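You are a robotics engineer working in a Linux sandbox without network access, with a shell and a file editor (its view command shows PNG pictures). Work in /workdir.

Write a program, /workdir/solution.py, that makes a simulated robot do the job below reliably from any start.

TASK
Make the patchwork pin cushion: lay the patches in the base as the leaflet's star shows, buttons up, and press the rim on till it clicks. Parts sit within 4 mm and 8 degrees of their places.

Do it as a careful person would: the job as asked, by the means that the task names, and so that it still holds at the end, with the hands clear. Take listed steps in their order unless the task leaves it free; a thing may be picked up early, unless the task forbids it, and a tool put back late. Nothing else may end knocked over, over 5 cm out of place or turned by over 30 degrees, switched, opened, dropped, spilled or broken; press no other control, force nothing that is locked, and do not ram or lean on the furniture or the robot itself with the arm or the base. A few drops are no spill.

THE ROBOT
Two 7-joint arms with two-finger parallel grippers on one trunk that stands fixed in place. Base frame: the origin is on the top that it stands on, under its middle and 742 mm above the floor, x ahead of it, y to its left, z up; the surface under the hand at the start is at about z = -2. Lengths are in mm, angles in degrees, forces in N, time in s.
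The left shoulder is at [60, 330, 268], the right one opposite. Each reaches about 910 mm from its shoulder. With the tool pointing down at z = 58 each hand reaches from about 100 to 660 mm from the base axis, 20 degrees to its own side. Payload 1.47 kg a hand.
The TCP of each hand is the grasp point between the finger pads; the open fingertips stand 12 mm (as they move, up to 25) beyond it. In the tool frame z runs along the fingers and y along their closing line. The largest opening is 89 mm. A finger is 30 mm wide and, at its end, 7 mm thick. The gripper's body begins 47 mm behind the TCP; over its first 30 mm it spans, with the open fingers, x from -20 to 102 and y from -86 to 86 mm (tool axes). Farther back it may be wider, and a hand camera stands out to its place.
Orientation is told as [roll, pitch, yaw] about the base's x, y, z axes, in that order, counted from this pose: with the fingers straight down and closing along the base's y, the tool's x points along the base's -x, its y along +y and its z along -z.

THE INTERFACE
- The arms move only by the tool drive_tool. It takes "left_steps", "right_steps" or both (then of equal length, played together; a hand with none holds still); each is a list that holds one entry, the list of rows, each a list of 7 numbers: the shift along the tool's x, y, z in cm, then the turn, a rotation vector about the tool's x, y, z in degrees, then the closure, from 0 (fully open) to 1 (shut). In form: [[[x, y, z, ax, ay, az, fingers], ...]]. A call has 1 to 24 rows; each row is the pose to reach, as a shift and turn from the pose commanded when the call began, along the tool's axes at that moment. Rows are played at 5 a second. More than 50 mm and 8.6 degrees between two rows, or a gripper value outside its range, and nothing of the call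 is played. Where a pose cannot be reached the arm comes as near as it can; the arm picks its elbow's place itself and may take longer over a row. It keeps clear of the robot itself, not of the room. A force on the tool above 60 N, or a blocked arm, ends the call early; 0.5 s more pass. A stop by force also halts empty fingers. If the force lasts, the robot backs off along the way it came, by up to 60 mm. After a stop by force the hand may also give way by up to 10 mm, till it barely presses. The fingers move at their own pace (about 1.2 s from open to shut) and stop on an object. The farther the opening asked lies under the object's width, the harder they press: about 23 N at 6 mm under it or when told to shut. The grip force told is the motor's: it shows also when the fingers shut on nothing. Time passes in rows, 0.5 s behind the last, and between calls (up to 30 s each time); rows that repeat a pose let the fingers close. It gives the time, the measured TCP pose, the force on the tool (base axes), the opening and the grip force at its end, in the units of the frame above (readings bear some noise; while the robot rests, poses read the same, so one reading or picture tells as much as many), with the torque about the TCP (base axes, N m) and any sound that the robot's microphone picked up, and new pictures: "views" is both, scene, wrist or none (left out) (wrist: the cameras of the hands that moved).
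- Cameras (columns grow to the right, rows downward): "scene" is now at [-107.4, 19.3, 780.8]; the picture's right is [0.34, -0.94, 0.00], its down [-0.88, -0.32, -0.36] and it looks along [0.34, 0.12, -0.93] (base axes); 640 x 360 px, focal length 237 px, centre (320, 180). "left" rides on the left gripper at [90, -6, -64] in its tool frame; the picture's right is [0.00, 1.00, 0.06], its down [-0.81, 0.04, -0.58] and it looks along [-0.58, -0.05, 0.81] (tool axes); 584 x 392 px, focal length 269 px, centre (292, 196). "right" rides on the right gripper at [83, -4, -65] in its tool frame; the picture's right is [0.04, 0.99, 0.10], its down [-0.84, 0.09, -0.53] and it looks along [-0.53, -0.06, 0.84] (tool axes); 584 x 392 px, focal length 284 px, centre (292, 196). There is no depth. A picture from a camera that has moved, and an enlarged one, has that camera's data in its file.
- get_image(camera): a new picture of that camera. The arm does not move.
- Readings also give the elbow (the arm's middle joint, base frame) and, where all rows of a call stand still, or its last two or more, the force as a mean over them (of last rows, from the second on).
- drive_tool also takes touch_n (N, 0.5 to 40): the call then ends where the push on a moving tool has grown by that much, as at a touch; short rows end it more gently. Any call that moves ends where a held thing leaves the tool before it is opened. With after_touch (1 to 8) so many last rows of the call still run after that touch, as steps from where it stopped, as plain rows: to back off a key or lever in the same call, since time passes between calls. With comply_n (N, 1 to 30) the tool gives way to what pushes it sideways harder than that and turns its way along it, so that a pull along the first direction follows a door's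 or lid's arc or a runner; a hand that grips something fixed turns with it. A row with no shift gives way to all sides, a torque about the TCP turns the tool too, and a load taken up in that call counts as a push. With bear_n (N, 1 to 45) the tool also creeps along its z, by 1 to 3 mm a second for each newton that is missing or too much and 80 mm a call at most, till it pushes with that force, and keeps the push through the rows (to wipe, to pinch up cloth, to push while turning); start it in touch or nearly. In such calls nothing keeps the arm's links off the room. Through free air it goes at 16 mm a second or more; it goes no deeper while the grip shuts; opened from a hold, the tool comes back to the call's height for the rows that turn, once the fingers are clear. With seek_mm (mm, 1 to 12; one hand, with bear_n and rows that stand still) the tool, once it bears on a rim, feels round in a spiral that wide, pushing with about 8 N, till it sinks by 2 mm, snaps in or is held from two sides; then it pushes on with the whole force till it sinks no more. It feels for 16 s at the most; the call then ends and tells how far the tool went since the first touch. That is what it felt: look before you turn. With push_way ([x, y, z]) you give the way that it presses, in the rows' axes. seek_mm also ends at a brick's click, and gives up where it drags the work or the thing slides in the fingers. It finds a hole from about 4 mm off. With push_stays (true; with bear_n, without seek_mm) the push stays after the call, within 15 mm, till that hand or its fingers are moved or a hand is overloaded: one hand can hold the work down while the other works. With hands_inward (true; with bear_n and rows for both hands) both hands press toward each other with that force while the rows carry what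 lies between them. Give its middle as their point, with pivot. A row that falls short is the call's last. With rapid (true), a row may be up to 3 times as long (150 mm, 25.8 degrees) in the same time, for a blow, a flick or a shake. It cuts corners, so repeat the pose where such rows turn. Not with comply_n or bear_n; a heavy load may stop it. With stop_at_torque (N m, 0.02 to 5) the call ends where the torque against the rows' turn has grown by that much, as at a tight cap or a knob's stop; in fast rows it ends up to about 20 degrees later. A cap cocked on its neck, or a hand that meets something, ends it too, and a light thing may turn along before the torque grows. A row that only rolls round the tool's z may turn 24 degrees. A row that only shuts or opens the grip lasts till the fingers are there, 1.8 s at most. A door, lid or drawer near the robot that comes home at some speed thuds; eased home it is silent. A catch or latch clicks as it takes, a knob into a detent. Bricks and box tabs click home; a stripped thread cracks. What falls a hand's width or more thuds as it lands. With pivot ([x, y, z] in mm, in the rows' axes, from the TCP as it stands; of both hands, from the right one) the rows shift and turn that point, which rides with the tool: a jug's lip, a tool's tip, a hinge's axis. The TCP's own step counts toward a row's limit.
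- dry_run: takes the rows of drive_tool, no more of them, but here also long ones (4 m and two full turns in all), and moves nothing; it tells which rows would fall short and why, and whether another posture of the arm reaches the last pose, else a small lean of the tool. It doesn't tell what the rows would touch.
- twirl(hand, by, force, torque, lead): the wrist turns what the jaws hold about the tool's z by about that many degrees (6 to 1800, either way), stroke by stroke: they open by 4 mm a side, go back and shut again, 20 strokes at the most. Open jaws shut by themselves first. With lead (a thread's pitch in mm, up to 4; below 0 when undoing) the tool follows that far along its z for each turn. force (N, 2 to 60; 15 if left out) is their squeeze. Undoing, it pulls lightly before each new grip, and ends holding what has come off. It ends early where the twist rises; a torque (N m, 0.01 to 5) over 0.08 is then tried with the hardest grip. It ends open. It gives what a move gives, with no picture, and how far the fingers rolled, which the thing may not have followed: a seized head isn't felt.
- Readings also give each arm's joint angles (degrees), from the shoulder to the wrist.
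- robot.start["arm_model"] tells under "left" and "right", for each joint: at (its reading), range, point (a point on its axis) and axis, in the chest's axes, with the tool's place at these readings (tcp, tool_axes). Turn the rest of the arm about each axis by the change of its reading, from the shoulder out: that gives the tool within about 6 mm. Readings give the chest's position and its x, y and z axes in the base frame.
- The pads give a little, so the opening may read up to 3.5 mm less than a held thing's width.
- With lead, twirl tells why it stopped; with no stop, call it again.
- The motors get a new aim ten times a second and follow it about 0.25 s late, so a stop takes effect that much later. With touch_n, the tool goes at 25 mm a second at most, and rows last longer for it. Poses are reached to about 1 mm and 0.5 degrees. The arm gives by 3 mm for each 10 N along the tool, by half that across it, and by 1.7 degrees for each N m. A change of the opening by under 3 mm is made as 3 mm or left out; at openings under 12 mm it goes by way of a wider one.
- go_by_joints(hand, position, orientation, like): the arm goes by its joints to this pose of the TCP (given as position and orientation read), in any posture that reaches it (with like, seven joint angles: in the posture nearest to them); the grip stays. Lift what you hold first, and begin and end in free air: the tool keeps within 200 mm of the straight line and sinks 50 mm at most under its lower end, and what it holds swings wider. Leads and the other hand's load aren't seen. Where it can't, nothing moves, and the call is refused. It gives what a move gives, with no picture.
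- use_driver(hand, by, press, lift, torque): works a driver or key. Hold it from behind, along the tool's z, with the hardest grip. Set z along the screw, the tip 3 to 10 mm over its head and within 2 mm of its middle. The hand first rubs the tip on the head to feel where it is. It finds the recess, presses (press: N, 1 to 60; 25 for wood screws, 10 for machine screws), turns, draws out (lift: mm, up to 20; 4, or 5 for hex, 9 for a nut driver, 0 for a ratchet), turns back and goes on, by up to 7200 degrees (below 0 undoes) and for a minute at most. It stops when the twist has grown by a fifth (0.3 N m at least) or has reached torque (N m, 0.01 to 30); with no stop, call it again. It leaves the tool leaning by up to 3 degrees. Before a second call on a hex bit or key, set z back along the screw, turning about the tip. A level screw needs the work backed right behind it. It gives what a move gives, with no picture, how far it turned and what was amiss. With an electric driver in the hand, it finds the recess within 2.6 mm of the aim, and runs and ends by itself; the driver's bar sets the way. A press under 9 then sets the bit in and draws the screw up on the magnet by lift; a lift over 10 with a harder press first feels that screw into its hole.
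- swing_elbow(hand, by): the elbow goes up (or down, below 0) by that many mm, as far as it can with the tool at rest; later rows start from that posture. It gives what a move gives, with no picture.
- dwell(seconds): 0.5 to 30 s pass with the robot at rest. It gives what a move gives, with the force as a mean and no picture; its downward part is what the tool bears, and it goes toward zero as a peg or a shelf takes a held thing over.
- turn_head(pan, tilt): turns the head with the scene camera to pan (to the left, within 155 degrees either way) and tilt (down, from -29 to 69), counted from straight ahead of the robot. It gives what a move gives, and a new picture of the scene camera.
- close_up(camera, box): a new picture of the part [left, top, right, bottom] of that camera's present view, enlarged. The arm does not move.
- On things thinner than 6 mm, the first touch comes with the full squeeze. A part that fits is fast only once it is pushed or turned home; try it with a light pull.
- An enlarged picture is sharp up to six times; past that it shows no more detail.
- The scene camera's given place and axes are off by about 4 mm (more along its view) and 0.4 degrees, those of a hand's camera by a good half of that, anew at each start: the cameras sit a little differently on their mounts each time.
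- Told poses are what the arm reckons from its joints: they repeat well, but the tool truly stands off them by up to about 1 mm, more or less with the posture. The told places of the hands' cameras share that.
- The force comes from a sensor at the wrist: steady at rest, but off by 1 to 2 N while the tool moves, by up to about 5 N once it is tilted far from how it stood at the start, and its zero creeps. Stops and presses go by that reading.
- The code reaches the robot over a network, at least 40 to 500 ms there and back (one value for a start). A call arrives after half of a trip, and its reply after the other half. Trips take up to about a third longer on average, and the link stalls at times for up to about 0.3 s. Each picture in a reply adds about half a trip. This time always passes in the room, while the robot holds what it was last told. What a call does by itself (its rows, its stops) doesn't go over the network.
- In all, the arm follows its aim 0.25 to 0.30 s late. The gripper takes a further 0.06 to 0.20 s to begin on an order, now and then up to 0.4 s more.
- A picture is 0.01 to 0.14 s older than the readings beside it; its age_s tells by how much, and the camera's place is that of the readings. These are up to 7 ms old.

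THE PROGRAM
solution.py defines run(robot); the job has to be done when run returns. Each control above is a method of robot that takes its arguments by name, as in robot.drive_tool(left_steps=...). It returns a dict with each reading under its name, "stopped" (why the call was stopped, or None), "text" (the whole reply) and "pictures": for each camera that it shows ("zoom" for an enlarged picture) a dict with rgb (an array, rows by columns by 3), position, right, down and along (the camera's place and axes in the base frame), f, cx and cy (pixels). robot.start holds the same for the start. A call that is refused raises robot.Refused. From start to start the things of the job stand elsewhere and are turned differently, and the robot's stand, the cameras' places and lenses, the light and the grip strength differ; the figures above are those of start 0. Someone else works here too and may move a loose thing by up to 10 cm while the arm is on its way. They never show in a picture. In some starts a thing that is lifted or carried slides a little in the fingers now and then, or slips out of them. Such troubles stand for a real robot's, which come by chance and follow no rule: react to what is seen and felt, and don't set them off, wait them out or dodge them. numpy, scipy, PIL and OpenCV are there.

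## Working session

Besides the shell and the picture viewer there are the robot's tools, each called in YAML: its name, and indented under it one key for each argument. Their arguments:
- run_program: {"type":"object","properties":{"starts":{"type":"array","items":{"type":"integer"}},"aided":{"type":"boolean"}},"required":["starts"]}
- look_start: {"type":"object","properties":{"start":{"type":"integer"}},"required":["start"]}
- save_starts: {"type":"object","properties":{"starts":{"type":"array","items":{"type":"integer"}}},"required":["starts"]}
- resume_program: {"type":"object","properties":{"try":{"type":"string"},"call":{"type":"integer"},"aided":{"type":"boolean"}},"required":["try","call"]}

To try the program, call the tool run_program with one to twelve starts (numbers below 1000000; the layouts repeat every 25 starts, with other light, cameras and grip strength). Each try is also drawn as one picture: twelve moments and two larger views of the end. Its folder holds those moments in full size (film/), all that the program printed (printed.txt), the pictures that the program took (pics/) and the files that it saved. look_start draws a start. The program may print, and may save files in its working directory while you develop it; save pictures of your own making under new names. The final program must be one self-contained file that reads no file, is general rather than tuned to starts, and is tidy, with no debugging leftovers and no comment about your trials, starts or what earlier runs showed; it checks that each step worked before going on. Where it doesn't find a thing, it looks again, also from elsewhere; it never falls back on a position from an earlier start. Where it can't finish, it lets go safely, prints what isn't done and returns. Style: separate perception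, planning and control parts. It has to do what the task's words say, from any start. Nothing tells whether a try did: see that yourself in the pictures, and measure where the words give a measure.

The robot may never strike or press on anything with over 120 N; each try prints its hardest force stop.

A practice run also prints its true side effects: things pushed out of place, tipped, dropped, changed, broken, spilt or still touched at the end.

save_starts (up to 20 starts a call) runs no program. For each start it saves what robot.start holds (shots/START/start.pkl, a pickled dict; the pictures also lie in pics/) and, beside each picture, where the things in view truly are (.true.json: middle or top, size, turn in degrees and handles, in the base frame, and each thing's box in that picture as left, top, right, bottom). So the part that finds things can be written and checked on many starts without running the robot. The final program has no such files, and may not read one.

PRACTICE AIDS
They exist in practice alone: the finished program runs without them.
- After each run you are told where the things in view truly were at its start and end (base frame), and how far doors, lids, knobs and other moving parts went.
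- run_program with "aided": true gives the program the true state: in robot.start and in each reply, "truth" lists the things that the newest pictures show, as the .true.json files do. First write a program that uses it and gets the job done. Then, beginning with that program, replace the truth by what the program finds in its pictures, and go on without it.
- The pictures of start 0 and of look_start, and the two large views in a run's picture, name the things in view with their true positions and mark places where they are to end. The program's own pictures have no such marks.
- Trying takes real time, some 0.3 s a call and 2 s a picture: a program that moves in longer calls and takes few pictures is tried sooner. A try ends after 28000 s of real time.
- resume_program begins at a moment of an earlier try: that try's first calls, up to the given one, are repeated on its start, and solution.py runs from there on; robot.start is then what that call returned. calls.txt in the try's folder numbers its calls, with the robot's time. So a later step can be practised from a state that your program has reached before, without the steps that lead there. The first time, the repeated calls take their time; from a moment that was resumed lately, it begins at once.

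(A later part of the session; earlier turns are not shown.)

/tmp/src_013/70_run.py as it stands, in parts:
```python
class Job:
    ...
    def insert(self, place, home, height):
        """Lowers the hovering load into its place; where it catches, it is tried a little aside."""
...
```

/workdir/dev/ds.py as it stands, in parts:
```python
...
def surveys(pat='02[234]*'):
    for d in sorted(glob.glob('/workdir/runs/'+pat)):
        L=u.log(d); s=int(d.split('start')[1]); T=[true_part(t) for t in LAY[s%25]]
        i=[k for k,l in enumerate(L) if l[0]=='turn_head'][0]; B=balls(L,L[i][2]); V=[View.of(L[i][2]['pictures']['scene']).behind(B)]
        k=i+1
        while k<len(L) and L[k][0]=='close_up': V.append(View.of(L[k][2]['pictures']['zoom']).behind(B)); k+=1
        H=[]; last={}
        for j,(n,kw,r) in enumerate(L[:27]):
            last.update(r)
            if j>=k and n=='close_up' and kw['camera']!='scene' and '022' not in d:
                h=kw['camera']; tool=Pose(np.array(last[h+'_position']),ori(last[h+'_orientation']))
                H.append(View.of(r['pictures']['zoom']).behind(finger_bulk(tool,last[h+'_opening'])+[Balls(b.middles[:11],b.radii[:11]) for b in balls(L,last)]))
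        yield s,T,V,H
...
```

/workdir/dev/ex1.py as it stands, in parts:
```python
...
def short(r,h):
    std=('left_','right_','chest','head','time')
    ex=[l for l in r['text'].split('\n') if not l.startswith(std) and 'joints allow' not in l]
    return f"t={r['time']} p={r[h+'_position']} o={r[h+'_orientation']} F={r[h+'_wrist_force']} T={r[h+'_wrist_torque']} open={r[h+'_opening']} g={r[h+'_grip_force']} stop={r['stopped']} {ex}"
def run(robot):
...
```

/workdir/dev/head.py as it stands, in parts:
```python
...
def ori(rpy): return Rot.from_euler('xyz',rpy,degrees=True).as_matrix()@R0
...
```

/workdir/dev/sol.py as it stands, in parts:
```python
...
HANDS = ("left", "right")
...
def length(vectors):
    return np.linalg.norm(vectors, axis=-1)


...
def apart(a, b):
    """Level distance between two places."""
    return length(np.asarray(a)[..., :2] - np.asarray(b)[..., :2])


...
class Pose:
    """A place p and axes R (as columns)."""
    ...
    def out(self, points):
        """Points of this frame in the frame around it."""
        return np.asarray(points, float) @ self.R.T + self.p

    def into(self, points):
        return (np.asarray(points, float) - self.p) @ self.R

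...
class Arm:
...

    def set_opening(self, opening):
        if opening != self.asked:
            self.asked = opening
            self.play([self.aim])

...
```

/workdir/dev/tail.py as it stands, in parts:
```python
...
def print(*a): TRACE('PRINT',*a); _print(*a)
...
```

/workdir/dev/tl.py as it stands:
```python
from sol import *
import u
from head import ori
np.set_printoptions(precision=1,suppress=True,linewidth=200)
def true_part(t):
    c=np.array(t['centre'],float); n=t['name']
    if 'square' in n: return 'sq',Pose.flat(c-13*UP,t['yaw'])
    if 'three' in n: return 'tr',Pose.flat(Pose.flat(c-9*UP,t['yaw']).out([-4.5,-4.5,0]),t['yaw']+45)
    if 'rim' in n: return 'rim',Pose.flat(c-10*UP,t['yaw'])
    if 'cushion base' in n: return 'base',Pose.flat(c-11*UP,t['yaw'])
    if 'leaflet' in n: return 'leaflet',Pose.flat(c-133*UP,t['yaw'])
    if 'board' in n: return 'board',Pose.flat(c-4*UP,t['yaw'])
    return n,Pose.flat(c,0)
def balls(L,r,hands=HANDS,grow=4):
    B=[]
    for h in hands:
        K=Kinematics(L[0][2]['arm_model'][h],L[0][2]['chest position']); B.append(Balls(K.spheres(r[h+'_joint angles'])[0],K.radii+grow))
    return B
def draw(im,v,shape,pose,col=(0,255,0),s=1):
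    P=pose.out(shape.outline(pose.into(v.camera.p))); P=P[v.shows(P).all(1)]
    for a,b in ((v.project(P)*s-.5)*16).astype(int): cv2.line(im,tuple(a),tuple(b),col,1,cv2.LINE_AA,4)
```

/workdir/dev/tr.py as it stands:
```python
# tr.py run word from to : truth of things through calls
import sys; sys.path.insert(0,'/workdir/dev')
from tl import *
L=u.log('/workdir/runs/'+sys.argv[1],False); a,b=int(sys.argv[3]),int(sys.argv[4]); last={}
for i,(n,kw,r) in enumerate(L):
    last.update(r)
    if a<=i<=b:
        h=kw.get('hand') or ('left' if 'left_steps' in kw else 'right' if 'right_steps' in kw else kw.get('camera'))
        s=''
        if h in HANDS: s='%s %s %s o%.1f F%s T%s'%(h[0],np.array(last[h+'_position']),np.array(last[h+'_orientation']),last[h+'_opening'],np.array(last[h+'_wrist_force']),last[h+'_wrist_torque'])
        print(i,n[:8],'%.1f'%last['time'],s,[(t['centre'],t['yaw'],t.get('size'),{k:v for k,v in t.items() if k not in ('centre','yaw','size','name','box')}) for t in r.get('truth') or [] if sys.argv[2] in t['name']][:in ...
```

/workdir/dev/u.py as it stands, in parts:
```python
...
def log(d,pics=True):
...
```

```bash
cd /workdir && sed -n '/^#296 /,/^#327 /p' runs/028_start14/trace.txt | cut -c1-200; python3 dev/tr.py 028_start14 cushion 296 314 | cut -c1-330; sed -n '/^#378 /,/^#395 /p' runs/028_start14/trace.txt | cut -c1-200;  python3 dev/tr.py 028_start14 cushion 378 396 | cut -c1-330
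```

```text
#296 530s inspect rim <359.9 80.1 -6.8 y38.5 t0.0> fit<353.1 79.3 3.2 y38.8 t0.7> s0.80 v0.47
#299 538s gripped 22.0 27.7 <353.2 79.2 3.2 y38.8 t0.7>
#302 544s base fit<540.1 -134.5 4.0 y14.6 t0.0> s0.56 v0.42 <2.1 1.9 0.2 y-0.0 t0.0>
#305 552s lower <-1.0 0.7 3.2 y0.1 t0.6> [0.2 1.1 1.5]
#307 553s load fit<545.6 -138.9 43.9 y-165.1 t0.4> s0.77 v0.30 <-4.2 -0.2 -0.7 y0.2 t0.5>
#310 561s hook 6.0 [0.  1.5 0.9]
#313 566s lower <0.4 -1.1 5.5 y-0.0 t0.4> [1.2 1.2 0. ]
#315 568s base fit<540.5 -134.7 4.0 y14.7 t0.0> s0.62 v0.37 <0.3 -0.3 -0.0 y0.1 t0.0>
#318 576s lower <-0.1 1.2 4.3 y-0.2 t0.5> [0.4 0.8 0.2]
#320 578s load fit<548.1 -139.3 48.1 y-164.6 t0.5> s0.62 v0.26 <-5.6 -0.3 0.5 y0.4 t0.3>
#323 585s hook 6.0 [-0.8  2.7 -0.4]
#326 590s lower <-1.4 -0.6 8.4 y0.4 t0.6> [0.  2.5 0.2]
#328 593s base fit<540.2 -135.1 3.9 y14.8 t0.0> s0.67 v0.33 <-0.3 -0.3 -0.1 y0.0 t0.0>
#331 600s lower <0.9 0.8 2.9 y-0.3 t0.4> [0.5 0.9 0.3]
#333 602s load fit<538.4 -142.4 44.9 y-165.8 t0.5> s0.60 v0.26 <2.0 0.1 -0.2 y-0.2 t0.1>
#336 609s hook 6.0 [-0.3  2.2  0.3]
#339 615s lower <-0.4 -0.5 5.2 y0.0 t0.5> [0.2 2.2 1.3]
#341 617s base fit<540.5 -135.2 3.9 y14.8 t0.0> s0.64 v0.36 <0.2 -0.1 -0.1 y0.0 t0.0>
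#344 625s lower <1.0 0.9 4.4 y-0.2 t0.7> [0.7 0.8 0.1]
#346 626s load fit<539.4 -141.5 44.4 y-165.3 t1.5> s0.59 v0.28 <1.8 -0.6 -2.3 y0.1 t1.7>
#349 634s hook 6.0 [ 0.4  2.2 -0.7]
#352 639s lower <-1.4 -0.8 6.1 y0.2 t0.7> [1.1 1.3 0.6]
#354 642s base fit<540.6 -135.4 4.4 y14.8 t0.0> s0.62 v0.38 <0.0 -0.3 0.5 y0.0 t0.0>
#357 650s lower <1.1 0.1 2.5 y-0.2 t1.0> [0.7 0.8 0.6]
#359 651s load fit<544.9 -140.6 45.1 y-165.0 t0.4> s0.65 v0.29 <-4.1 -0.4 0.7 y0.5 t0.5>
#362 658s hook 6.0 [-0.6  2.9  0.5]
#365 664s lower <-0.5 -0.6 5.4 y0.3 t0.1> [0.  3.  1.2]
#366 667s PRINT Setback: the rim does not go over the wall
#371 680s lower <0.0 0.1 5.0 y0.2 t0.3> [0.3 1.2 1.6]
#375 686s base fit<539.7 -137.8 4.2 y14.6 t0.0> s0.73 v0.56 <-1.5 -2.1 -0.2 y-0.2 t0.0>
#375 686s laid cream fit<535.8 -79.5 14.2 y-120.9 t0.0> s0.65 v1.00 <-0.4 1.1 0.0 y-0.4 t0.0> 100
#375 686s laid yellow fit<540.1 -138.0 14.2 y14.7 t0.0> s0.75 v1.00 <0.4 -0.3 -0.0 y0.2 t0.0> 92
#375 686s laid cream fit<480.6 -141.3 14.2 y-31.9 t0.0> s0.65 v1.00 <-1.2 1.0 -0.0 y-1.5 t0.0> 100
#375 686s laid cream fit<543.1 -197.2 14.2 y57.2 t0.0> s0.62 v1.00 <-1.5 0.9 -0.0 y-2.3 t0.0> 100
#375 686s laid red fit<504.1 -158.0 14.2 y149.6 t0.0> s0.64 v1.00 <0.5 1.5 -0.0 y0.1 t0.0> 85
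#375 686s laid red fit<559.9 -173.5 14.2 y-120.6 t0.0> s0.64 v1.00 <0.7 1.6 -0.0 y-0.2 t0.0> 88
#375 686s laid red fit<573.4 -117.9 14.2 y-30.2 t0.0> s0.65 v1.00 <-0.9 0.3 0.0 y0.3 t0.0> 82
#375 686s laid blue fit<599.4 -172.9 14.2 y12.1 t0.0> s0.64 v1.00 <1.0 1.0 -0.0 y-2.5 t0.0> 100
#375 686s laid blue fit<504.4 -197.8 14.2 y14.5 t0.0> s0.63 v1.00 <1.2 1.2 -0.0 y-0.0 t0.0> 100
#375 686s laid red fit<519.2 -101.5 14.2 y62.3 t0.0> s0.56 v1.00 <1.0 2.1 0.0 y2.7 t0.0> 88
#375 686s laid blue fit<574.8 -78.4 14.2 y17.4 t0.0> s0.65 v1.00 <1.0 0.6 0.0 y2.9 t0.0> 100
#375 686s laid cream fit<597.0 -134.9 14.2 y147.8 t0.0> s0.66 v1.00 <0.0 2.4 0.0 y-1.8 t0.0> 100
#375 686s laid blue fit<479.8 -103.3 14.2 y14.1 t0.0> s0.65 v0.73 <0.4 1.3 0.0 y-0.5 t0.0> 100
#378 691s inspect rim <353.0 79.4 8.2 y39.0 t0.4> fit<361.5 85.0 2.7 y38.6 t0.2> s0.79 v0.70
#381 698s gripped 22.0 28.1 <361.5 84.9 2.7 y38.6 t0.2>
#384 705s base fit<540.6 -135.8 4.0 y14.6 t0.0> s0.54 v0.42 <1.4 1.6 -0.2 y0.0 t0.0>
#387 713s lower <-0.4 0.7 -0.9 y-0.2 t0.1> [0.2 0.5 3.4]
#389 714s load fit<540.5 -141.8 38.3 y-165.6 t0.4> s0.64 v0.26 <0.8 -0.2 -0.1 y0.1 t0.1>
#392 722s hook 6.0 [-5.3  2.3  1.8]
#395 727s lower <-0.5 0.6 6.6 y-0.0 t0.4> [-1.8  0.9  1.3]
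#397 730s base fit<545.0 -136.4 4.1 y14.2 t0.0> s0.60 v0.36 <4.1 -1.6 0.2 y-0.3 t0.0>
#400 737s lower <-0.3 0.8 -0.5 y-0.1 t0.6> [0.6 0.6 3.4]
#402 739s load fit<546.6 -142.6 40.2 y-165.5 t0.9> s0.63 v0.28 <-0.2 0.2 1.0 y0.4 t0.7>
#405 746s hook 6.0 [-4.2  1.8  1.5]
#408 752s lower <-0.4 1.1 6.3 y-0.4 t0.3> [-1.4  0.5  0.3]
#410 754s base fit<548.9 -137.2 4.0 y13.3 t0.0> s0.60 v0.36 <3.6 -1.8 -0.1 y-0.9 t0.0>
#413 762s lower <-0.2 0.3 -0.6 y-0.1 t0.8> [-0.8  0.7  4.1]
#415 763s load fit<551.2 -143.5 41.3 y-166.8 t1.3> s0.62 v0.26 <-0.9 0.7 1.6 y-0.1 t1.2>
#418 771s hook 6.0 [-3.7  1.7  1.3]
#421 776s lower <0.7 0.6 7.6 y-0.2 t0.6> [0.3 0.5 0.5]
#423 779s base fit<551.2 -137.9 3.9 y12.7 t0.0> s0.58 v0.38 <2.1 -1.2 -0.1 y-0.6 t0.0>
#426 786s lower <-0.3 0.6 -0.5 y-0.2 t0.8> [-0.3  0.2  4.2]
#428 788s load fit<552.3 -144.5 40.4 y-167.4 t1.0> s0.69 v0.28 <0.5 0.5 1.4 y0.1 t1.0>
#431 795s hook 6.0 [-4.1  2.1  1.9]
#434 801s lower <-0.8 1.0 7.3 y-0.2 t0.4> [-1.8  1.6  1.8]
#436 803s base fit<555.4 -139.1 3.8 y12.3 t0.0> s0.56 v0.35 <3.9 -2.0 -0.1 y-0.5 t0.0>
#439 811s lower <0.3 0.5 -0.5 y-0.2 t0.2> [0.1 0.8 3.8]
#441 812s load fit<557.0 -145.1 38.9 y-167.7 t0.4> s0.70 v0.25 <-0.8 0.5 0.4 y0.2 t0.3>
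#444 819s hook 6.0 [-4.3  3.6  1.8]
#447 825s lower <-0.6 1.1 6.3 y-0.3 t0.1> [-2.   1.2  1.4]
#448 828s PRINT Setback: the rim does not go over the wall
#453 842s lower <0.1 -0.1 0.4 y0.1 t0.4> [1.4 0.4 0.8]
#457 848s base fit<558.4 -141.8 4.4 y11.2 t0.0> s0.74 v0.62 <2.4 -3.3 0.6 y-1.0 t0.0>
#457 848s laid cream fit<557.7 -83.6 14.4 y-124.3 t0.0> s0.66 v1.00 <0.0 1.0 0.0 y-0.5 t0.0> 100
#457 848s laid yellow fit<558.7 -141.9 14.4 y11.5 t0.0> s0.74 v1.00 <0.2 -0.2 -0.0 y0.2 t0.0> 92
#457 848s laid cream fit<499.1 -141.8 14.4 y-34.8 t0.0> s0.62 v1.00 <-1.3 0.9 -0.0 y-1.0 t0.0> 100
#457 848s laid cream fit<558.1 -201.0 14.4 y54.8 t0.0> s0.65 v1.00 <-1.5 1.3 -0.0 y-1.5 t0.0> 100
#457 848s laid red fit<521.4 -160.1 14.4 y145.7 t0.0> s0.62 v1.00 <0.7 1.9 -0.0 y-0.5 t0.0> 85
#457 848s laid red fit<576.1 -178.5 14.4 y-124.2 t0.0> s0.60 v1.00 <0.8 1.2 -0.0 y-0.4 t0.0> 85
#457 848s laid red fit<593.2 -123.4 14.4 y-33.9 t0.0> s0.66 v1.00 <-1.3 0.6 0.0 y-0.1 t0.0> 88
#457 848s laid blue fit<615.5 -180.1 14.4 y8.0 t0.0> s0.67 v1.00 <0.7 0.5 -0.0 y-3.3 t0.0> 100
#457 848s laid blue fit<519.6 -199.6 14.4 y11.1 t0.0> s0.66 v1.00 <1.3 1.2 -0.0 y-0.1 t0.0> 100
#457 848s laid red fit<539.9 -104.6 14.4 y59.2 t0.0> s0.58 v1.00 <0.6 2.1 0.0 y2.9 t0.0> 92
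#457 848s laid blue fit<596.1 -85.0 14.4 y11.6 t0.0> s0.70 v1.00 <0.0 0.3 0.0 y0.4 t0.0> 100
#457 848s laid cream fit<615.5 -142.0 14.4 y144.2 t0.0> s0.69 v1.00 <0.4 2.4 0.0 y-2.0 t0.0> 100
#457 848s laid blue fit<501.0 -103.9 14.4 y9.8 t0.0> s0.63 v0.82 <0.3 0.9 0.0 y-1.4 t0.0> 100
#460 853s inspect rim <361.6 85.0 3.0 y38.7 t0.3> fit<362.8 85.1 2.7 y38.2 t0.3> s0.79 v0.61
#463 860s gripped 22.0 28.0 <362.7 85.2 2.7 y38.2 t0.3>
#466 866s base fit<558.5 -141.0 2.9 y11.1 t0.0> s0.65 v0.41 <0.2 0.7 -1.4 y-0.1 t0.0>
#469 874s lower <-0.2 0.3 -0.1 y-0.2 t0.3> [0.1 1.4 4.2]
#471 876s load fit<560.7 -147.9 40.4 y-169.3 t1.5> s0.38 v0.24 <-0.9 0.8 2.4 y-0.5 t1.7>
#474 883s hook 6.0 [0.9 0.7 0.8]
#477 889s lower <-0.0 -0.3 2.6 y-0.1 t0.3> [1.2 0.6 1.7]
#480 893s base fit<561.7 -139.1 18.6 y-169.1 t0.3> s0.42 v0.54 <-1.1 -3.3 2.2 y-0.2 t0.0>
#484 901s press touch left 45.0 7.6
#484 901s press 28.0 7.6 [0.8 0.7 2.1] False
#486 904s PRINT Setback: the rim does not sit on the base
#490 910s inspect rim <564.4 -140.7 16.5 y-169.2 t0.7> fit<565.8 -138.5 19.4 y-168.7 t4.5> s0.75 v0.54
#493 917s gripped 22.0 28.5 <565.8 -138.6 19.4 y-168.7 t4.5>
#496 921s base fit<558.4 -139.5 3.3 y11.5 t0.3> s0.61 v0.42 <-3.3 0.2 0.3 y0.6 t0.0>
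#499 929s lower <0.0 0.2 0.9 y-0.3 t0.4> [1.1 0.7 1.4]
#501 930s load fit<560.5 -144.9 43.1 y-168.4 t0.5> s0.73 v0.25 <-1.1 -0.1 0.4 y0.2 t0.3>
#504 937s hook 6.0 [-0.7  3.   0.6]
#507 943s lower <-0.6 0.5 5.8 y0.2 t0.4> [0.1 2.5 0.5]
#509 946s base fit<559.1 -140.9 3.5 y12.0 t0.3> s0.66 v0.38 <0.4 -1.4 0.2 y0.5 t0.0>
#512 953s lower <-1.0 1.3 2.2 y0.2 t0.5> [1.1 0.8 1.9]
#514 955s load fit<560.6 -147.5 43.3 y-167.8 t0.8> s0.76 v0.29 <0.1 -0.1 -0.0 y-0.0 t0.0>
#517 962s hook 6.0 [-0.7  3.6  1.2]
#520 968s lower <0.1 0.1 6.5 y-0.0 t0.0> [0.7 2.8 0.3]
#522 970s base fit<559.3 -142.2 3.5 y12.4 t0.3> s0.63 v0.37 <-0.0 -1.4 -0.0 y0.4 t0.0>
#525 978s lower <-0.7 1.6 2.0 y-0.1 t0.5> [0.7 0.7 1.2]
#527 980s load fit<561.5 -149.0 43.2 y-167.2 t0.4> s0.76 v0.30 <0.0 -0.2 -0.6 y0.1 t0.5>
#530 987s hook 6.0 [-1.3  3.6  0.9]
#533 993s lower <-0.3 0.1 6.2 y0.1 t0.2> [0.2 3.  1.5]
#535 995s base fit<560.1 -143.6 3.6 y12.8 t0.3> s0.67 v0.38 <0.5 -1.5 0.1 y0.4 t0.0>
#538 1003s lower <-1.1 1.8 2.2 y0.3 t0.5> [1.  1.  1.7]
#540 1004s load fit<563.1 -150.4 43.2 y-166.8 t0.5> s0.77 v0.30 <-0.1 -0.4 -0.8 y0.1 t0.6>
#543 1012s hook 6.0 [-1.4  4.2  1. ]
#546 1017s lower <0.2 -1.0 6.2 y-0.3 t0.5> [1.1 1.9 0.4]
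#548 1020s base fit<560.1 -144.1 3.5 y12.9 t0.3> s0.64 v0.39 <-0.1 -0.5 -0.2 y0.1 t0.0>
#551 1027s lower <-0.5 2.0 1.3 y0.1 t0.2> [0.7 1.1 1.6]
#553 1029s load fit<562.4 -151.0 41.7 y-167.0 t0.3> s0.77 v0.26 <-0.5 -0.1 -0.3 y-0.0 t0.2>
#556 1036s hook 6.0 [-0.4  3.1  0. ]
#559 1042s lower <0.5 -1.3 1.5 y0.1 t0.2> [1.1 1.  1.4]
#562 1046s base fit<560.2 -144.7 14.5 y-167.1 t0.2> s0.66 v0.62 <1.8 -0.5 -1.4 y-0.1 t0.0>
#566 1055s press touch left 45.0 2.0
#567 1059s press 28.0 0.6 [-7.   6.9 27.6] False
#576 1080s press touch right 225.0 0.4
#577 1083s press 28.0 -0.8 [-10.7  -3.8  28.2] False
#582 1094s press touch right 135.0 1.0
#583 1098s press 42.0 -1.4 [-13.1  -5.   41.5] False
#584 1100s STOP drive_tool stopped in row 5 (right hand): the held thing left the tool; the commanded pose is now the measured one
#588 1110s press touch right 315.0 -0.3
#589 1114s HEARD snap
#589 1114s press 42.0 -1.6 [-17.1  -2.1  41.6] True
#590 1115s STOP drive_tool stopped in row 5 (right hand): the held thing left the tool; the commanded pose is now the measured one
#594 1121s base fit<560.1 -144.5 12.4 y-167.7 t0.3> s0.79 v1.00 <1.9 -1.2 -3.5 y-0.7 t0.0>
#594 1121s laid cream fit<560.4 -91.7 13.5 y-123.1 t0.0> s0.69 v1.00 <3.4 5.6 0.2 y-0.3 t0.3> 100
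#594 1121s laid yellow fit<561.9 -146.4 13.5 y11.5 t0.0> s0.60 v1.00 <1.2 -2.3 0.0 y-0.8 t0.3> 96
#594 1121s laid cream fit<502.6 -148.1 13.5 y-34.6 t0.0> s0.67 v1.00 <1.4 -0.2 -0.3 y-1.9 t0.3> 90
#594 1121s laid cream fit<561.1 -203.3 13.5 y55.5 t0.0> s0.68 v0.85 <-1.1 1.4 -0.2 y-1.8 t0.3> 98
#594 1121s laid red fit<524.3 -158.6 13.5 y147.4 t0.0> s0.55 v1.00 <2.7 -2.7 -0.2 y0.2 t0.3> 75
#594 1121s laid red fit<580.0 -183.9 13.5 y-122.9 t0.0> s0.67 v0.95 <2.5 4.1 -0.0 y-0.1 t0.3> 82
#594 1121s laid red fit<596.0 -126.2 13.5 y-34.0 t0.0> s0.66 v1.00 <0.3 0.8 0.2 y-1.2 t0.3> 85
#594 1121s laid blue fit<617.4 -178.9 13.5 y10.1 t0.0> s0.61 v1.00 <-2.2 0.6 0.2 y-2.1 t0.3> 100
#594 1121s laid blue fit<523.2 -196.7 13.5 y12.0 t0.0> s0.60 v1.00 <-0.8 -4.9 -0.3 y-0.3 t0.3> 100
#594 1121s laid red fit<543.3 -112.2 13.5 y56.5 t0.0> s0.66 v1.00 <-1.9 -2.2 0.0 y-0.7 t0.3> 88
#594 1121s laid blue fit<597.3 -87.7 13.5 y12.2 t0.0> s0.69 v1.00 <0.4 -0.4 0.3 y-0.1 t0.3> 98
#594 1121s laid cream fit<619.1 -140.5 13.5 y145.1 t0.0> s0.61 v1.00 <0.6 -1.3 0.3 y-2.1 t0.3> 72
#594 1121s laid blue fit<504.5 -109.8 13.5 y11.9 t0.0> s0.60 v1.00 <-2.3 -1.0 -0.2 y-0.3 t0.3> 100
#594 1121s final [False, True, True, True, True, True, True, True, True, True, True, True, True]
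#596 1127s PRINT The pin cushion is made.
296 close_up 530.5 l [426.3  30.7  98.2] [-0.2  0.2 38.6] o33.6 F[0.3 0.8 0.7] T[-0.13, 0.04, 0.0] [([353.0, 80.0, 13.0], 129.0, [181.0, 181.0, 20.0], {'tilt': 0, 'foot_top_z': [3.0, 23.0]}), ([538.0, -136.0, 14.0], 104.0, [181.0, 181.0, 22.0], {'tilt': 0, 'foot_top_z': [3.0, 25.0]})] 
297 drive_to 532.7 l [419.2  30.7  59.5] [-0.4 -0.2 38.6] o33.6 F[0.5 0.7 0.8] T[-0.11, 0.07, 0.0] [([353.0, 80.0, 13.0], 129.0, [181.0, 181.0, 20.0], {'tilt': 0, 'foot_top_z': [3.0, 23.0]}), ([538.0, -136.0, 14.0], 104.0, [181.0, 181.0, 22.0], {'tilt': 0, 'foot_top_z': [3.0, 25.0]})] 
298 drive_to 535.8 l [419.5  30.8  41.7] [-0.4 -0.2 38.7] o33.6 F[0.3 0.7 0.6] T[-0.11, 0.04, 0.0] [([353.0, 80.0, 13.0], 129.0, [181.0, 181.0, 20.0], {'tilt': 0, 'foot_top_z': [3.0, 23.0]}), ([538.0, -136.0, 14.0], 104.0, [181.0, 181.0, 22.0], {'tilt': 0, 'foot_top_z': [3.0, 25.0]})] 
299 drive_to 537.5 l [419.6  30.5  41.9] [-0.8  0.1 38.6] o22.0 F[0.3 0.7 0.6] T[-0.15, -0.02, -0.02] [([354.0, 80.0, 13.0], 129.0, [181.0, 181.0, 20.0], {'tilt': 0, 'foot_top_z': [3.0, 23.0]}), ([538.0, -136.0, 14.0], 104.0, [181.0, 181.0, 22.0], {'tilt': 0, 'foot_top_z': [3.0, 25.0]})] 
300 drive_to 540.1 l [418.6  31.7 109.7] [-0.9  0.1 38.7] o22.0 F[ 0.3  0.9 -0.3] T[-0.16, 0.01, 0.0] [([353.0, 80.0, 81.0], 129.0, [181.0, 181.0, 20.0], {'tilt': 0, 'foot_top_z': [71.0, 91.0]}), ([538.0, -136.0, 14.0], 104.0, [181.0, 181.0, 22.0], {'tilt': 0, 'foot_top_z': [3.0, 25.0]})] 
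301 go_by_jo 544.2 l [522.1 -23.3 110.2] [  -0.3    0.1 -165.6] o22.0 F[0.7 0.8 0. ] T[-0.09, 0.12, 0.0] [([561.0, -95.0, 77.0], -76.0, [181.0, 181.0, 20.0], {'tilt': 2, 'foot_top_z': [63.0, 92.0]}), ([538.0, -136.0, 14.0], 104.0, [181.0, 181.0, 22.0], {'tilt': 0, 'foot_top_z': [3.0, 25.0]})] 
302 close_up 544.2 l [522.1 -23.3 110.2] [  -0.3    0.1 -165.6] o22.0 F[0.7 0.8 0. ] T[-0.09, 0.12, 0.0] [([560.0, -95.0, 77.0], -76.0, [181.0, 181.0, 20.0], {'tilt': 2, 'foot_top_z': [63.0, 92.0]}), ([538.0, -136.0, 14.0], 104.0, [181.0, 181.0, 22.0], {'tilt': 0, 'foot_top_z': [3.0, 25.0]})] 
303 drive_to 546.5 l [499.4 -62.6 100.8] [  -0.3    0.1 -165.7] o22.0 F[0.6 0.9 0.1] T[-0.09, 0.09, 0.0] [([538.0, -134.0, 65.0], -76.0, [181.0, 181.0, 20.0], {'tilt': 4, 'foot_top_z': [46.0, 83.0]}), ([538.0, -136.0, 14.0], 104.0, [181.0, 181.0, 22.0], {'tilt': 0, 'foot_top_z': [3.0, 25.0]})] 
304 drive_to 548.0 l [500.8 -68.   81.7] [   0.1   -0.1 -165.7] o22.0 F[0.4 0.8 0. ] T[-0.1, 0.07, 0.0] [([539.0, -140.0, 46.0], -76.0, [181.0, 181.0, 20.0], {'tilt': 4, 'foot_top_z': [28.0, 64.0]}), ([538.0, -136.0, 14.0], 104.0, [181.0, 181.0, 22.0], {'tilt': 0, 'foot_top_z': [3.0, 25.0]})] 
305 drive_to 552.0 l [501.5 -68.7  66.3] [   0.3    0.5 -165.5] o22.0 F[0.2 1.1 1.5] T[-0.26, 0.07, -0.04] [([541.0, -141.0, 35.0], -75.0, [181.0, 181.0, 20.0], {'tilt': 0, 'foot_top_z': [25.0, 45.0]}), ([538.0, -136.0, 14.0], 104.0, [181.0, 181.0, 22.0], {'tilt': 0, 'foot_top_z': [3.0, 25.0]})] stopped in row 15 (left hand): th
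306 drive_to 553.4 l [500.6 -68.1  82.2] [   0.1    0.  -165.5] o22.0 F[0.4 0.8 0. ] T[-0.08, 0.07, -0.01] [([540.0, -140.0, 50.0], -75.0, [181.0, 181.0, 20.0], {'tilt': 1, 'foot_top_z': [39.0, 61.0]}), ([538.0, -136.0, 14.0], 104.0, [181.0, 181.0, 22.0], {'tilt': 0, 'foot_top_z': [3.0, 25.0]})] 
307 close_up 553.4 l [500.6 -68.1  82.2] [   0.1    0.  -165.5] o22.0 F[0.4 0.8 0. ] T[-0.08, 0.07, -0.01] [([540.0, -140.0, 50.0], -75.0, [181.0, 181.0, 20.0], {'tilt': 1, 'foot_top_z': [39.0, 61.0]}), ([538.0, -136.0, 14.0], 104.0, [181.0, 181.0, 22.0], {'tilt': 0, 'foot_top_z': [3.0, 25.0]})] 
308 drive_to 555.4 l [487.1 -58.6  76.4] [   3.5    2.7 -165.9] o22.0 F[0.5 0.8 0.1] T[-0.08, 0.1, -0.02] [([527.0, -132.0, 50.0], -76.0, [181.0, 181.0, 20.0], {'tilt': 4, 'foot_top_z': [32.0, 68.0]}), ([538.0, -136.0, 14.0], 104.0, [181.0, 181.0, 22.0], {'tilt': 0, 'foot_top_z': [3.0, 25.0]})] 
309 drive_to 558.2 l [487.2 -58.6  62.6] [   3.5    2.6 -165.9] o22.0 F[0.6 0.7 0.6] T[-0.05, 0.11, -0.01] [([527.0, -132.0, 36.0], -76.0, [181.0, 181.0, 20.0], {'tilt': 4, 'foot_top_z': [18.0, 54.0]}), ([538.0, -136.0, 14.0], 104.0, [181.0, 181.0, 22.0], {'tilt': 0, 'foot_top_z': [3.0, 25.0]})] 
310 drive_to 560.7 l [495.4 -63.   61.6] [   3.4    2.7 -165.8] o22.0 F[0.  1.5 0.9] T[-0.06, 0.03, 0.01] [([536.0, -136.0, 35.0], -76.0, [181.0, 181.0, 20.0], {'tilt': 4, 'foot_top_z': [17.0, 54.0]}), ([538.0, -136.0, 14.0], 104.0, [181.0, 181.0, 22.0], {'tilt': 0, 'foot_top_z': [3.0, 25.0]})] 
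311 drive_to 563.6 l [497.1 -64.7  60.5] [   0.2    0.1 -165.8] o22.0 F[-1.1  2.3  3.7] T[-0.06, -0.22, 0.01] [([536.0, -137.0, 30.0], -76.0, [181.0, 181.0, 20.0], {'tilt': 3, 'foot_top_z': [16.0, 45.0]}), ([538.0, -136.0, 14.0], 104.0, [181.0, 181.0, 22.0], {'tilt': 0, 'foot_top_z': [3.0, 25.0]})] 
312 drive_to 564.9 l [498.  -64.7  59.2] [   0.4   -0.1 -165.8] o22.0 F[-1.1  1.9  3.2] T[0.04, -0.16, 0.01] [([537.0, -137.0, 30.0], -76.0, [181.0, 181.0, 20.0], {'tilt': 4, 'foot_top_z': [14.0, 45.0]}), ([538.0, -136.0, 14.0], 104.0, [181.0, 181.0, 22.0], {'tilt': 0, 'foot_top_z': [3.0, 25.0]})] 
313 drive_to 566.1 l [498.  -64.   58.6] [   0.4   -0.4 -165.8] o22.0 F[1.2 1.2 0. ] T[-0.09, 0.05, 0.01] [([537.0, -136.0, 29.0], -76.0, [181.0, 181.0, 20.0], {'tilt': 3, 'foot_top_z': [14.0, 44.0]}), ([538.0, -136.0, 14.0], 104.0, [181.0, 181.0, 22.0], {'tilt': 0, 'foot_top_z': [3.0, 25.0]})] stopped in row 2 (left hand): the 
314 drive_to 568.5 l [520.5 -22.5 111. ] [   0.7   -0.1 -165.8] o22.0 F[0.6 1.  0. ] T[-0.13, 0.1, 0.0] [([560.0, -95.0, 81.0], -76.0, [181.0, 181.0, 20.0], {'tilt': 4, 'foot_top_z': [66.0, 97.0]}), ([538.0, -136.0, 14.0], 104.0, [181.0, 181.0, 22.0], {'tilt': 0, 'foot_top_z': [3.0, 25.0]})] 
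#378 691s inspect rim <353.0 79.4 8.2 y39.0 t0.4> fit<361.5 85.0 2.7 y38.6 t0.2> s0.79 v0.70
#381 698s gripped 22.0 28.1 <361.5 84.9 2.7 y38.6 t0.2>
#384 705s base fit<540.6 -135.8 4.0 y14.6 t0.0> s0.54 v0.42 <1.4 1.6 -0.2 y0.0 t0.0>
#387 713s lower <-0.4 0.7 -0.9 y-0.2 t0.1> [0.2 0.5 3.4]
#389 714s load fit<540.5 -141.8 38.3 y-165.6 t0.4> s0.64 v0.26 <0.8 -0.2 -0.1 y0.1 t0.1>
#392 722s hook 6.0 [-5.3  2.3  1.8]
#395 727s lower <-0.5 0.6 6.6 y-0.0 t0.4> [-1.8  0.9  1.3]
378 close_up 691.1 l [419.4  31.6 114.6] [-0.3 -0.1 39.1] o34.0 F[0.6 0.5 0.9] T[-0.09, 0.06, 0.0] [([361.0, 86.0, 13.0], 128.0, [181.0, 181.0, 20.0], {'tilt': 0, 'foot_top_z': [3.0, 23.0]}), ([538.0, -137.0, 14.0], 104.0, [181.0, 181.0, 22.0], {'tilt': 0, 'foot_top_z': [3.0, 25.0]})] 
379 drive_to 693.7 l [427.6  36.   57.6] [-0.1  0.1 38.5] o34.0 F[0.5 0.7 0.7] T[-0.11, 0.07, 0.0] [([361.0, 86.0, 13.0], 128.0, [181.0, 181.0, 20.0], {'tilt': 0, 'foot_top_z': [3.0, 23.0]}), ([538.0, -137.0, 14.0], 104.0, [181.0, 181.0, 22.0], {'tilt': 0, 'foot_top_z': [3.0, 25.0]})] 
380 drive_to 696.7 l [428.1  35.8  40. ] [-0.1  0.1 38.5] o34.0 F[0.7 0.5 1. ] T[-0.09, 0.1, -0.01] [([361.0, 86.0, 13.0], 128.0, [181.0, 181.0, 20.0], {'tilt': 0, 'foot_top_z': [3.0, 23.0]}), ([538.0, -137.0, 14.0], 104.0, [181.0, 181.0, 22.0], {'tilt': 0, 'foot_top_z': [3.0, 25.0]})] 
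381 drive_to 698.4 l [428.1  35.8  40.1] [-0.1  0.1 38.5] o22.0 F[0.7 0.6 1.4] T[-0.09, 0.05, 0.01] [([362.0, 85.0, 13.0], 128.0, [181.0, 181.0, 20.0], {'tilt': 0, 'foot_top_z': [3.0, 23.0]}), ([538.0, -137.0, 14.0], 104.0, [181.0, 181.0, 22.0], {'tilt': 0, 'foot_top_z': [3.0, 25.0]})] 
382 drive_to 701.1 l [428.   36.1 108.6] [-0.2  0.1 38.5] o22.0 F[0.7 0.5 0.3] T[-0.1, 0.05, -0.01] [([362.0, 85.0, 81.0], 129.0, [181.0, 181.0, 20.0], {'tilt': 0, 'foot_top_z': [71.0, 91.0]}), ([538.0, -137.0, 14.0], 104.0, [181.0, 181.0, 22.0], {'tilt': 0, 'foot_top_z': [3.0, 25.0]})] 
383 go_by_jo 705.2 l [523.5 -24.4 110.9] [  -0.2   -0.2 -165.7] o22.0 F[0.8 0.6 0.4] T[-0.07, 0.13, 0.0] [([563.0, -97.0, 83.0], -76.0, [181.0, 181.0, 20.0], {'tilt': 1, 'foot_top_z': [72.0, 94.0]}), ([538.0, -137.0, 14.0], 104.0, [181.0, 181.0, 22.0], {'tilt': 0, 'foot_top_z': [3.0, 25.0]})] 
384 close_up 705.2 l [523.5 -24.4 110.9] [  -0.2   -0.2 -165.7] o22.0 F[0.8 0.6 0.4] T[-0.07, 0.13, 0.0] [([563.0, -96.0, 83.0], -76.0, [181.0, 181.0, 20.0], {'tilt': 1, 'foot_top_z': [72.0, 94.0]}), ([538.0, -137.0, 14.0], 104.0, [181.0, 181.0, 22.0], {'tilt': 0, 'foot_top_z': [3.0, 25.0]})] 
385 drive_to 707.5 l [499.9 -63.4 100.4] [  -0.2   -0.2 -165.8] o22.0 F[0.9 0.8 0.4] T[-0.09, 0.15, 0.0] [([539.0, -136.0, 72.0], -76.0, [181.0, 181.0, 20.0], {'tilt': 1, 'foot_top_z': [62.0, 83.0]}), ([538.0, -137.0, 14.0], 104.0, [181.0, 181.0, 22.0], {'tilt': 0, 'foot_top_z': [3.0, 25.0]})] 
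386 drive_to 709.0 l [501.2 -69.6  81.2] [  -0.1   -0.2 -165.8] o22.0 F[0.8 0.6 0.5] T[-0.05, 0.13, 0.0] [([540.0, -142.0, 53.0], -76.0, [181.0, 181.0, 20.0], {'tilt': 1, 'foot_top_z': [43.0, 64.0]}), ([538.0, -137.0, 14.0], 104.0, [181.0, 181.0, 22.0], {'tilt': 0, 'foot_top_z': [3.0, 25.0]})] 
387 drive_to 712.9 l [502.2 -70.   62.4] [   0.     0.1 -165.8] o22.0 F[0.2 0.5 3.4] T[0.02, -0.12, 0.0] [([542.0, -142.0, 35.0], -76.0, [181.0, 181.0, 20.0], {'tilt': 0, 'foot_top_z': [25.0, 45.0]}), ([538.0, -137.0, 14.0], 104.0, [181.0, 181.0, 22.0], {'tilt': 0, 'foot_top_z': [3.0, 25.0]})] 
388 drive_to 714.4 l [501.2 -69.6  76.1] [  -0.2   -0.2 -165.8] o22.0 F[0.8 0.7 0.4] T[-0.08, 0.12, 0.0] [([540.0, -142.0, 49.0], -76.0, [181.0, 181.0, 20.0], {'tilt': 0, 'foot_top_z': [38.0, 59.0]}), ([538.0, -137.0, 14.0], 104.0, [181.0, 181.0, 22.0], {'tilt': 0, 'foot_top_z': [3.0, 25.0]})] 
389 close_up 714.4 l [501.2 -69.6  76.1] [  -0.2   -0.2 -165.8] o22.0 F[0.8 0.7 0.4] T[-0.08, 0.12, 0.0] [([540.0, -142.0, 49.0], -76.0, [181.0, 181.0, 20.0], {'tilt': 0, 'foot_top_z': [38.0, 59.0]}), ([538.0, -137.0, 14.0], 104.0, [181.0, 181.0, 22.0], {'tilt': 0, 'foot_top_z': [3.0, 25.0]})] 
390 drive_to 716.1 l [494.2 -59.   76.6] [   3.6    3.5 -165.5] o22.0 F[0.9 0.6 0.5] T[-0.05, 0.15, -0.02] [([535.0, -132.0, 56.0], -76.0, [181.0, 181.0, 20.0], {'tilt': 5, 'foot_top_z': [35.0, 77.0]}), ([538.0, -137.0, 14.0], 104.0, [181.0, 181.0, 22.0], {'tilt': 0, 'foot_top_z': [3.0, 25.0]})] 
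391 drive_to 719.0 l [494.1 -59.   62.5] [   3.6    3.5 -165.5] o22.0 F[0.9 0.5 0.6] T[-0.03, 0.15, -0.01] [([535.0, -132.0, 42.0], -76.0, [181.0, 181.0, 20.0], {'tilt': 5, 'foot_top_z': [21.0, 62.0]}), ([538.0, -137.0, 14.0], 104.0, [181.0, 181.0, 22.0], {'tilt': 0, 'foot_top_z': [3.0, 25.0]})] 
392 drive_to 721.5 l [499.  -63.9  61.2] [   3.2    2.7 -166. ] o22.0 F[-5.3  2.3  1.8] T[-0.01, 0.43, -0.19] [([539.0, -137.0, 39.0], -76.0, [181.0, 181.0, 20.0], {'tilt': 4, 'foot_top_z': [20.0, 58.0]}), ([539.0, -137.0, 14.0], 104.0, [181.0, 181.0, 22.0], {'tilt': 0, 'foot_top_z': [3.0, 25.0]})] 
393 drive_to 724.5 l [504.2 -65.6  58.6] [   0.4    0.2 -165.8] o22.0 F[-4.1  1.8  0.9] T[-0.1, 0.24, -0.52] [([543.0, -138.0, 33.0], -76.0, [181.0, 181.0, 20.0], {'tilt': 1, 'foot_top_z': [20.0, 45.0]}), ([542.0, -138.0, 14.0], 104.0, [181.0, 181.0, 22.0], {'tilt': 0, 'foot_top_z': [3.0, 25.0]})] 
394 drive_to 725.8 l [504.2 -65.7  58.6] [   0.3    0.3 -165.8] o22.0 F[-3.9  1.3 -0.4] T[-0.08, 0.18, -0.51] [([543.0, -138.0, 33.0], -76.0, [181.0, 181.0, 20.0], {'tilt': 1, 'foot_top_z': [20.0, 45.0]}), ([542.0, -138.0, 14.0], 104.0, [181.0, 181.0, 22.0], {'tilt': 0, 'foot_top_z': [3.0, 25.0]})] 
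395 drive_to 727.2 l [504.3 -65.7  58.5] [   0.3    0.3 -165.7] o22.0 F[-1.8  0.9  1.3] T[-0.04, 0.25, -0.29] [([543.0, -138.0, 33.0], -76.0, [181.0, 181.0, 20.0], {'tilt': 1, 'foot_top_z': [20.0, 45.0]}), ([542.0, -138.0, 14.0], 104.0, [181.0, 181.0, 22.0], {'tilt': 0, 'foot_top_z': [3.0, 25.0]})] stopped in row 3 (left hand): 
396 drive_to 729.7 l [527.2 -21.8 110.4] [  -0.1    0.4 -165.1] o22.0 F[0.7 0.6 0.3] T[-0.06, 0.11, 0.0] [([567.0, -94.0, 84.0], -75.0, [181.0, 181.0, 20.0], {'tilt': 1, 'foot_top_z': [72.0, 95.0]}), ([543.0, -138.0, 14.0], 104.0, [181.0, 181.0, 22.0], {'tilt': 0, 'foot_top_z': [3.0, 25.0]})] 
```

```bash
cd /workdir && cat > /tmp/sl.py <<'E'
import sys,glob; sys.path.insert(0,'dev')
from tl import *
for d in sorted(glob.glob('runs/02[2-8]*')):
    try: L=u.log(d,False)
    except Exception: continue
    last={}; out=[]; prev=None; zs=[]
    for i,(n,kw,r) in enumerate(L):
        last.update(r)
        T=[t for t in r.get('truth') or [] if 'rim' in t['name']]; B=[t for t in r.get('truth') or [] if 'cushion base' in t['name']]
        if not T: continue
        t=T[0]; held=False
        for h in HANDS:
            if 20<last[h+'_opening']<24.5 and last[h+'_grip_force']>10:
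                tool=Pose(np.array(last[h+'_position']),ori(last[h+'_orientation'])); c=tool.into(t['centre']); held=True
                if prev is None or length(c-prev)>2.5: out.append('%d:%s t%d'%(i,c.round().astype(int),t['tilt'])); prev=c
        if not held:
            if prev is not None: out.append('|')
            prev=None
            if B and apart(B[0]['centre'],t['centre'])<2: zs.append(int(t['foot_top_z'][0]-B[0]['foot_top_z'][0]))
    if out: print(d[5:],' '.join(out)[:200].replace('  ',' '),[z for k,z in enumerate(zs) if k==0 or z!=zs[k-1]][:8])
E
python3 /tmp/sl.py
```

```text
022_start1 300:[22 80 27] t0 304:[22 80 30] t2 | [11, 10, 11, 10, 11, 10]
022_start10 343:[20 80 27] t3 | [12, 11, 10]
022_start11 381:[19 79 27] t0 383:[19 80 30] t2 423:[19 79 38] t4 | 455:[23 80 26] t0 493:[22 80 23] t1 | 511:[20 79 26] t0 546:[20 80 24] t1 | 567:[21 79 26] t0 604:[19 80 24] t1 | 621:[20 79 26] t0 659:[20 79 2 [11, 10]
022_start2 336:[23 79 28] t0 | [11, 10]
022_start4 415:[21 80 27] t0 | [12, 11, 10, 11, 10, 11]
022_start8 492:[22 78 27] t0 500:[22 79 21] t2 | [11, 10]
022_start9 821:[20 80 27] t0 | 875:[20 79 27] t0 | 929:[21 80 27] t0 | 983:[20 80 27] t0 | 1037:[20 80 27] t0 | 1091:[22 80 27] t0 | 1145:[21 80 27] t0 | []
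027_start11 29:[22 80 24] t0 | [11, 10]
028_start14 299:[20 80 28] t0 301:[20 79 33] t2 303:[20 79 35] t4 305:[20 80 32] t0 338:[21 79 28] t4 344:[20 79 32] t2 362:[20 79 29] t6 | 381:[21 80 27] t0 448:[19 79 29] t2 453:[21 80 27] t0 | 463:[21 80 27] t [11, 10, 11, 10, 11, 10]
028_start16 324:[22 79 27] t0 395:[20 79 24] t0 | 405:[21 80 26] t0 | 486:[21 79 27] t0 | 567:[21 80 27] t0 571:[21 79 30] t3 582:[21 79 33] t1 594:[21 79 30] t0 | [12, 11, 10, 12, 11, 10]
028_start17 349:[21 79 26] t0 | [11, 10, 11, 10, 11, 10]
028_start19 345:[23 80 26] t4 | [11, 10, 11, 10, 11, 10, 11, 10]
028_start20 331:[21 80 25] t0 | [12, 11, 10]
028_start21 316:[21 80 26] t0 | [11, 10]
028_start23 300:[21 79 27] t0 | [11, 10]
028_start5 348:[21 81 28] t0 | [11, 10]
028_start7 305:[21 79 27] t3 371:[23 80 27] t0 | 386:[20 80 27] t3 | [12, 11, 10, 12, 11, 10, 12, 11]
```

```bash
cd /workdir && ls runs | tr '\n' ' '; grep -il "snap\|click" runs/0[01]*/printed.txt runs/02[01]*/printed.txt 2>/dev/null; grep -l "bear" dev/ex*.py; for f in $(grep -il "snap\|click" runs/00*/printed.txt runs/01*/printed.txt); do echo "== $f"; tail -n 22 $f | cut -c1-170; done | head -120
```

```text
003_start0 004_start0 005_start0 006_start0 006_start1 006_start10 006_start11 006_start2 006_start3 006_start4 006_start5 006_start6 006_start7 006_start8 006_start9 009_start0 010_start0 011_start1 011_start2 011_start6 012_start2 013_start0 013_start1 013_start2 013_start3 013_start4 013_start5 013_start6 013_start7 014_start0 015_start0 016_start0 017_start2 018_start0 018_start1 018_start2 018_start3 018_start4 018_start6 019_start2 020_start2 021_start2 022_start1 022_start10 022_start11 022_start12 022_start13 022_start15 022_start2 022_start4 022_start6 022_start7 022_start8 022_start9 023_start25 023_start28 023_start30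 023_start39 023_start41 023_start42 023_start43 023_start44 023_start45 023_start46 023_start47 023_start48 024_start26 024_start27 024_start29 024_start31 024_start32 024_start33 024_start34 024_start35 024_start36 024_start37 024_start40 024_start49 025_start11 026_start11 027_start11 028_start14 028_start16 028_start17 028_start18 028_start19 028_start20 028_start21 028_start22 028_start23 028_start24 028_start5 028_start7 029_start18 030_start24 runs/010_start0/printed.txt
runs/018_start2/printed.txt
runs/019_start2/printed.txt
dev/ex3.py
dev/ex7.py
== runs/010_start0/printed.txt
bear 73.1 [265.7, 93.3, 60.1] [56.8, 15.4, 7.3, 128.4, -3.6, 36.0, -25.3] F [-8.8, -19.3, 45.0] o 0.0 None {} [{'name': 'cushion rim', 'centre': [264.0, 176.0, 26.0], 'si
time: 73.1
left_position: [171.2, 745.4, 340.0]
left_orientation: [0.1, -0.2, -105.1]
left_wrist_force: [0.2, -0.1, 0.1]
left_mean force: [0.3, 0.02, 0.07]
left_wrist_torque: [0.02, 0.03, 0.0]
left_op
off 74.5 [265.0, 93.2, 72.1] [56.5, 13.9, 7.8, 128.0, -3.2, 38.0, -25.5] F [0.0, 0.0, 0.2] o 0.0 None {} [{'name': 'cushion rim', 'centre': [264.0, 176.0, 26.0], 'size': 
over 76.2 [259.4, 253.4, 72.2] [64.0, 38.4, 9.1, 89.5, -7.2, 52.7, -16.5] F [-0.2, 0.0, 0.3] o 0.0 None {} [{'name': 'cushion rim', 'centre': [264.0, 176.0, 26.0], 'size'
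near 77.3 [259.6, 253.7, 60.8] [63.9, 39.5, 9.0, 89.8, -7.5, 51.2, -16.3] F [-2.5, -7.1, 14.8] o 0.0 None {'heard': 'snap'} [{'name': 'cushion rim', 'centre': [264.0, 176
touch 78.5 [259.5, 253.3, 60.9] [63.9, 39.5, 9.1, 89.8, -7.5, 51.4, -16.3] F [-0.5, -1.3, 2.3] o 0.0 stopped in row 3 (right hand): the force on the tool changed by as mu
bear 81.2 [260.0, 254.3, 60.4] [63.8, 39.6, 9.2, 89.6, -7.7, 51.3, -16.2] F [-8.1, -24.6, 44.0] o 0.0 None {} [{'name': 'cushion rim', 'centre': [264.0, 177.0, 26.0], 'si
time: 81.2
left_position: [171.2, 745.4, 340.2]
left_orientation: [0.1, -0.2, -105.1]
left_wrist_force: [0.3, 0.0, 0.1]
left_mean force: [0.33, -0.06, 0.03]
left_wrist_torque: [0.01, 0.04, 0.0]
left_o
off 82.5 [260.1, 252.6, 67.2] [63.5, 38.7, 9.5, 89.9, -7.6, 52.0, -16.3] F [-0.1, 0.1, 0.1] o 0.0 None {} [{'name': 'cushion rim', 'centre': [264.0, 177.0, 26.0], 'size':
J 85.6 [299.8, 20.2, 70.1] [57.8, 3.2, -3.9, 146.7, 43.0, 21.4, 95.0] F [-0.1, 0.3, -0.6] o 0.0 None {} [{'name': 'cushion rim', 'centre': [264.0, 177.0, 26.0], 'size': [
== runs/018_start2/printed.txt
Not done: the rim does not click
== runs/019_start2/printed.txt
touch True [47.3 46.5 43. ] False
6 [47.5 46.3 42.6] [-1.   0.4  5.3] [-180.  -20.   10.] False
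10 [48.8 45.7 42.2] [-2.1 -0.6 10.3] [-380.   10.   10.] False
14 [49.3 45.  41.8] [-3.1 -0.6 13.7] [-450.   80.  -30.] False
18 [49.7 44.8 41.6] [-3.5 -1.4 17.7] [-530.  140.  -20.] False
23 [50.5 44.4 41.6] [-3.6 -1.5 22.2] [-600.  300.  -30.] False
28 [50.7 43.8 41.2] [-5.3 -2.8 27.9] [-780.  560.  -40.] False
35 [51.5 42.9 41.1] [-6.9 -5.1 34.5] [-910.  880.   60.] False
45 [52.1 42.4 40.7] [-10.   -6.5  44.7] [-1090.  1200.     0.] False
Traceback (most recent call last):
  File "solution.py", line 1904, in run
    arm.look(); arm.move(arm.aim.raised(50)); print(base.into(arm.pose.p),w.link.clicked)
                ~~~~~~~~^^^^^^^^^^^^^^^^^^^^
  File "solution.py", line 1419, in move
    stopped = self.play(self.line(poses, step) + [poses[-1]])
  File "solution.py", line 1397, in play
    raise Setback(reply["stopped"])
<run_path>.Setback: stopped in row 5 (right hand): the held thing left the tool; the commanded pose is now the measured one
```

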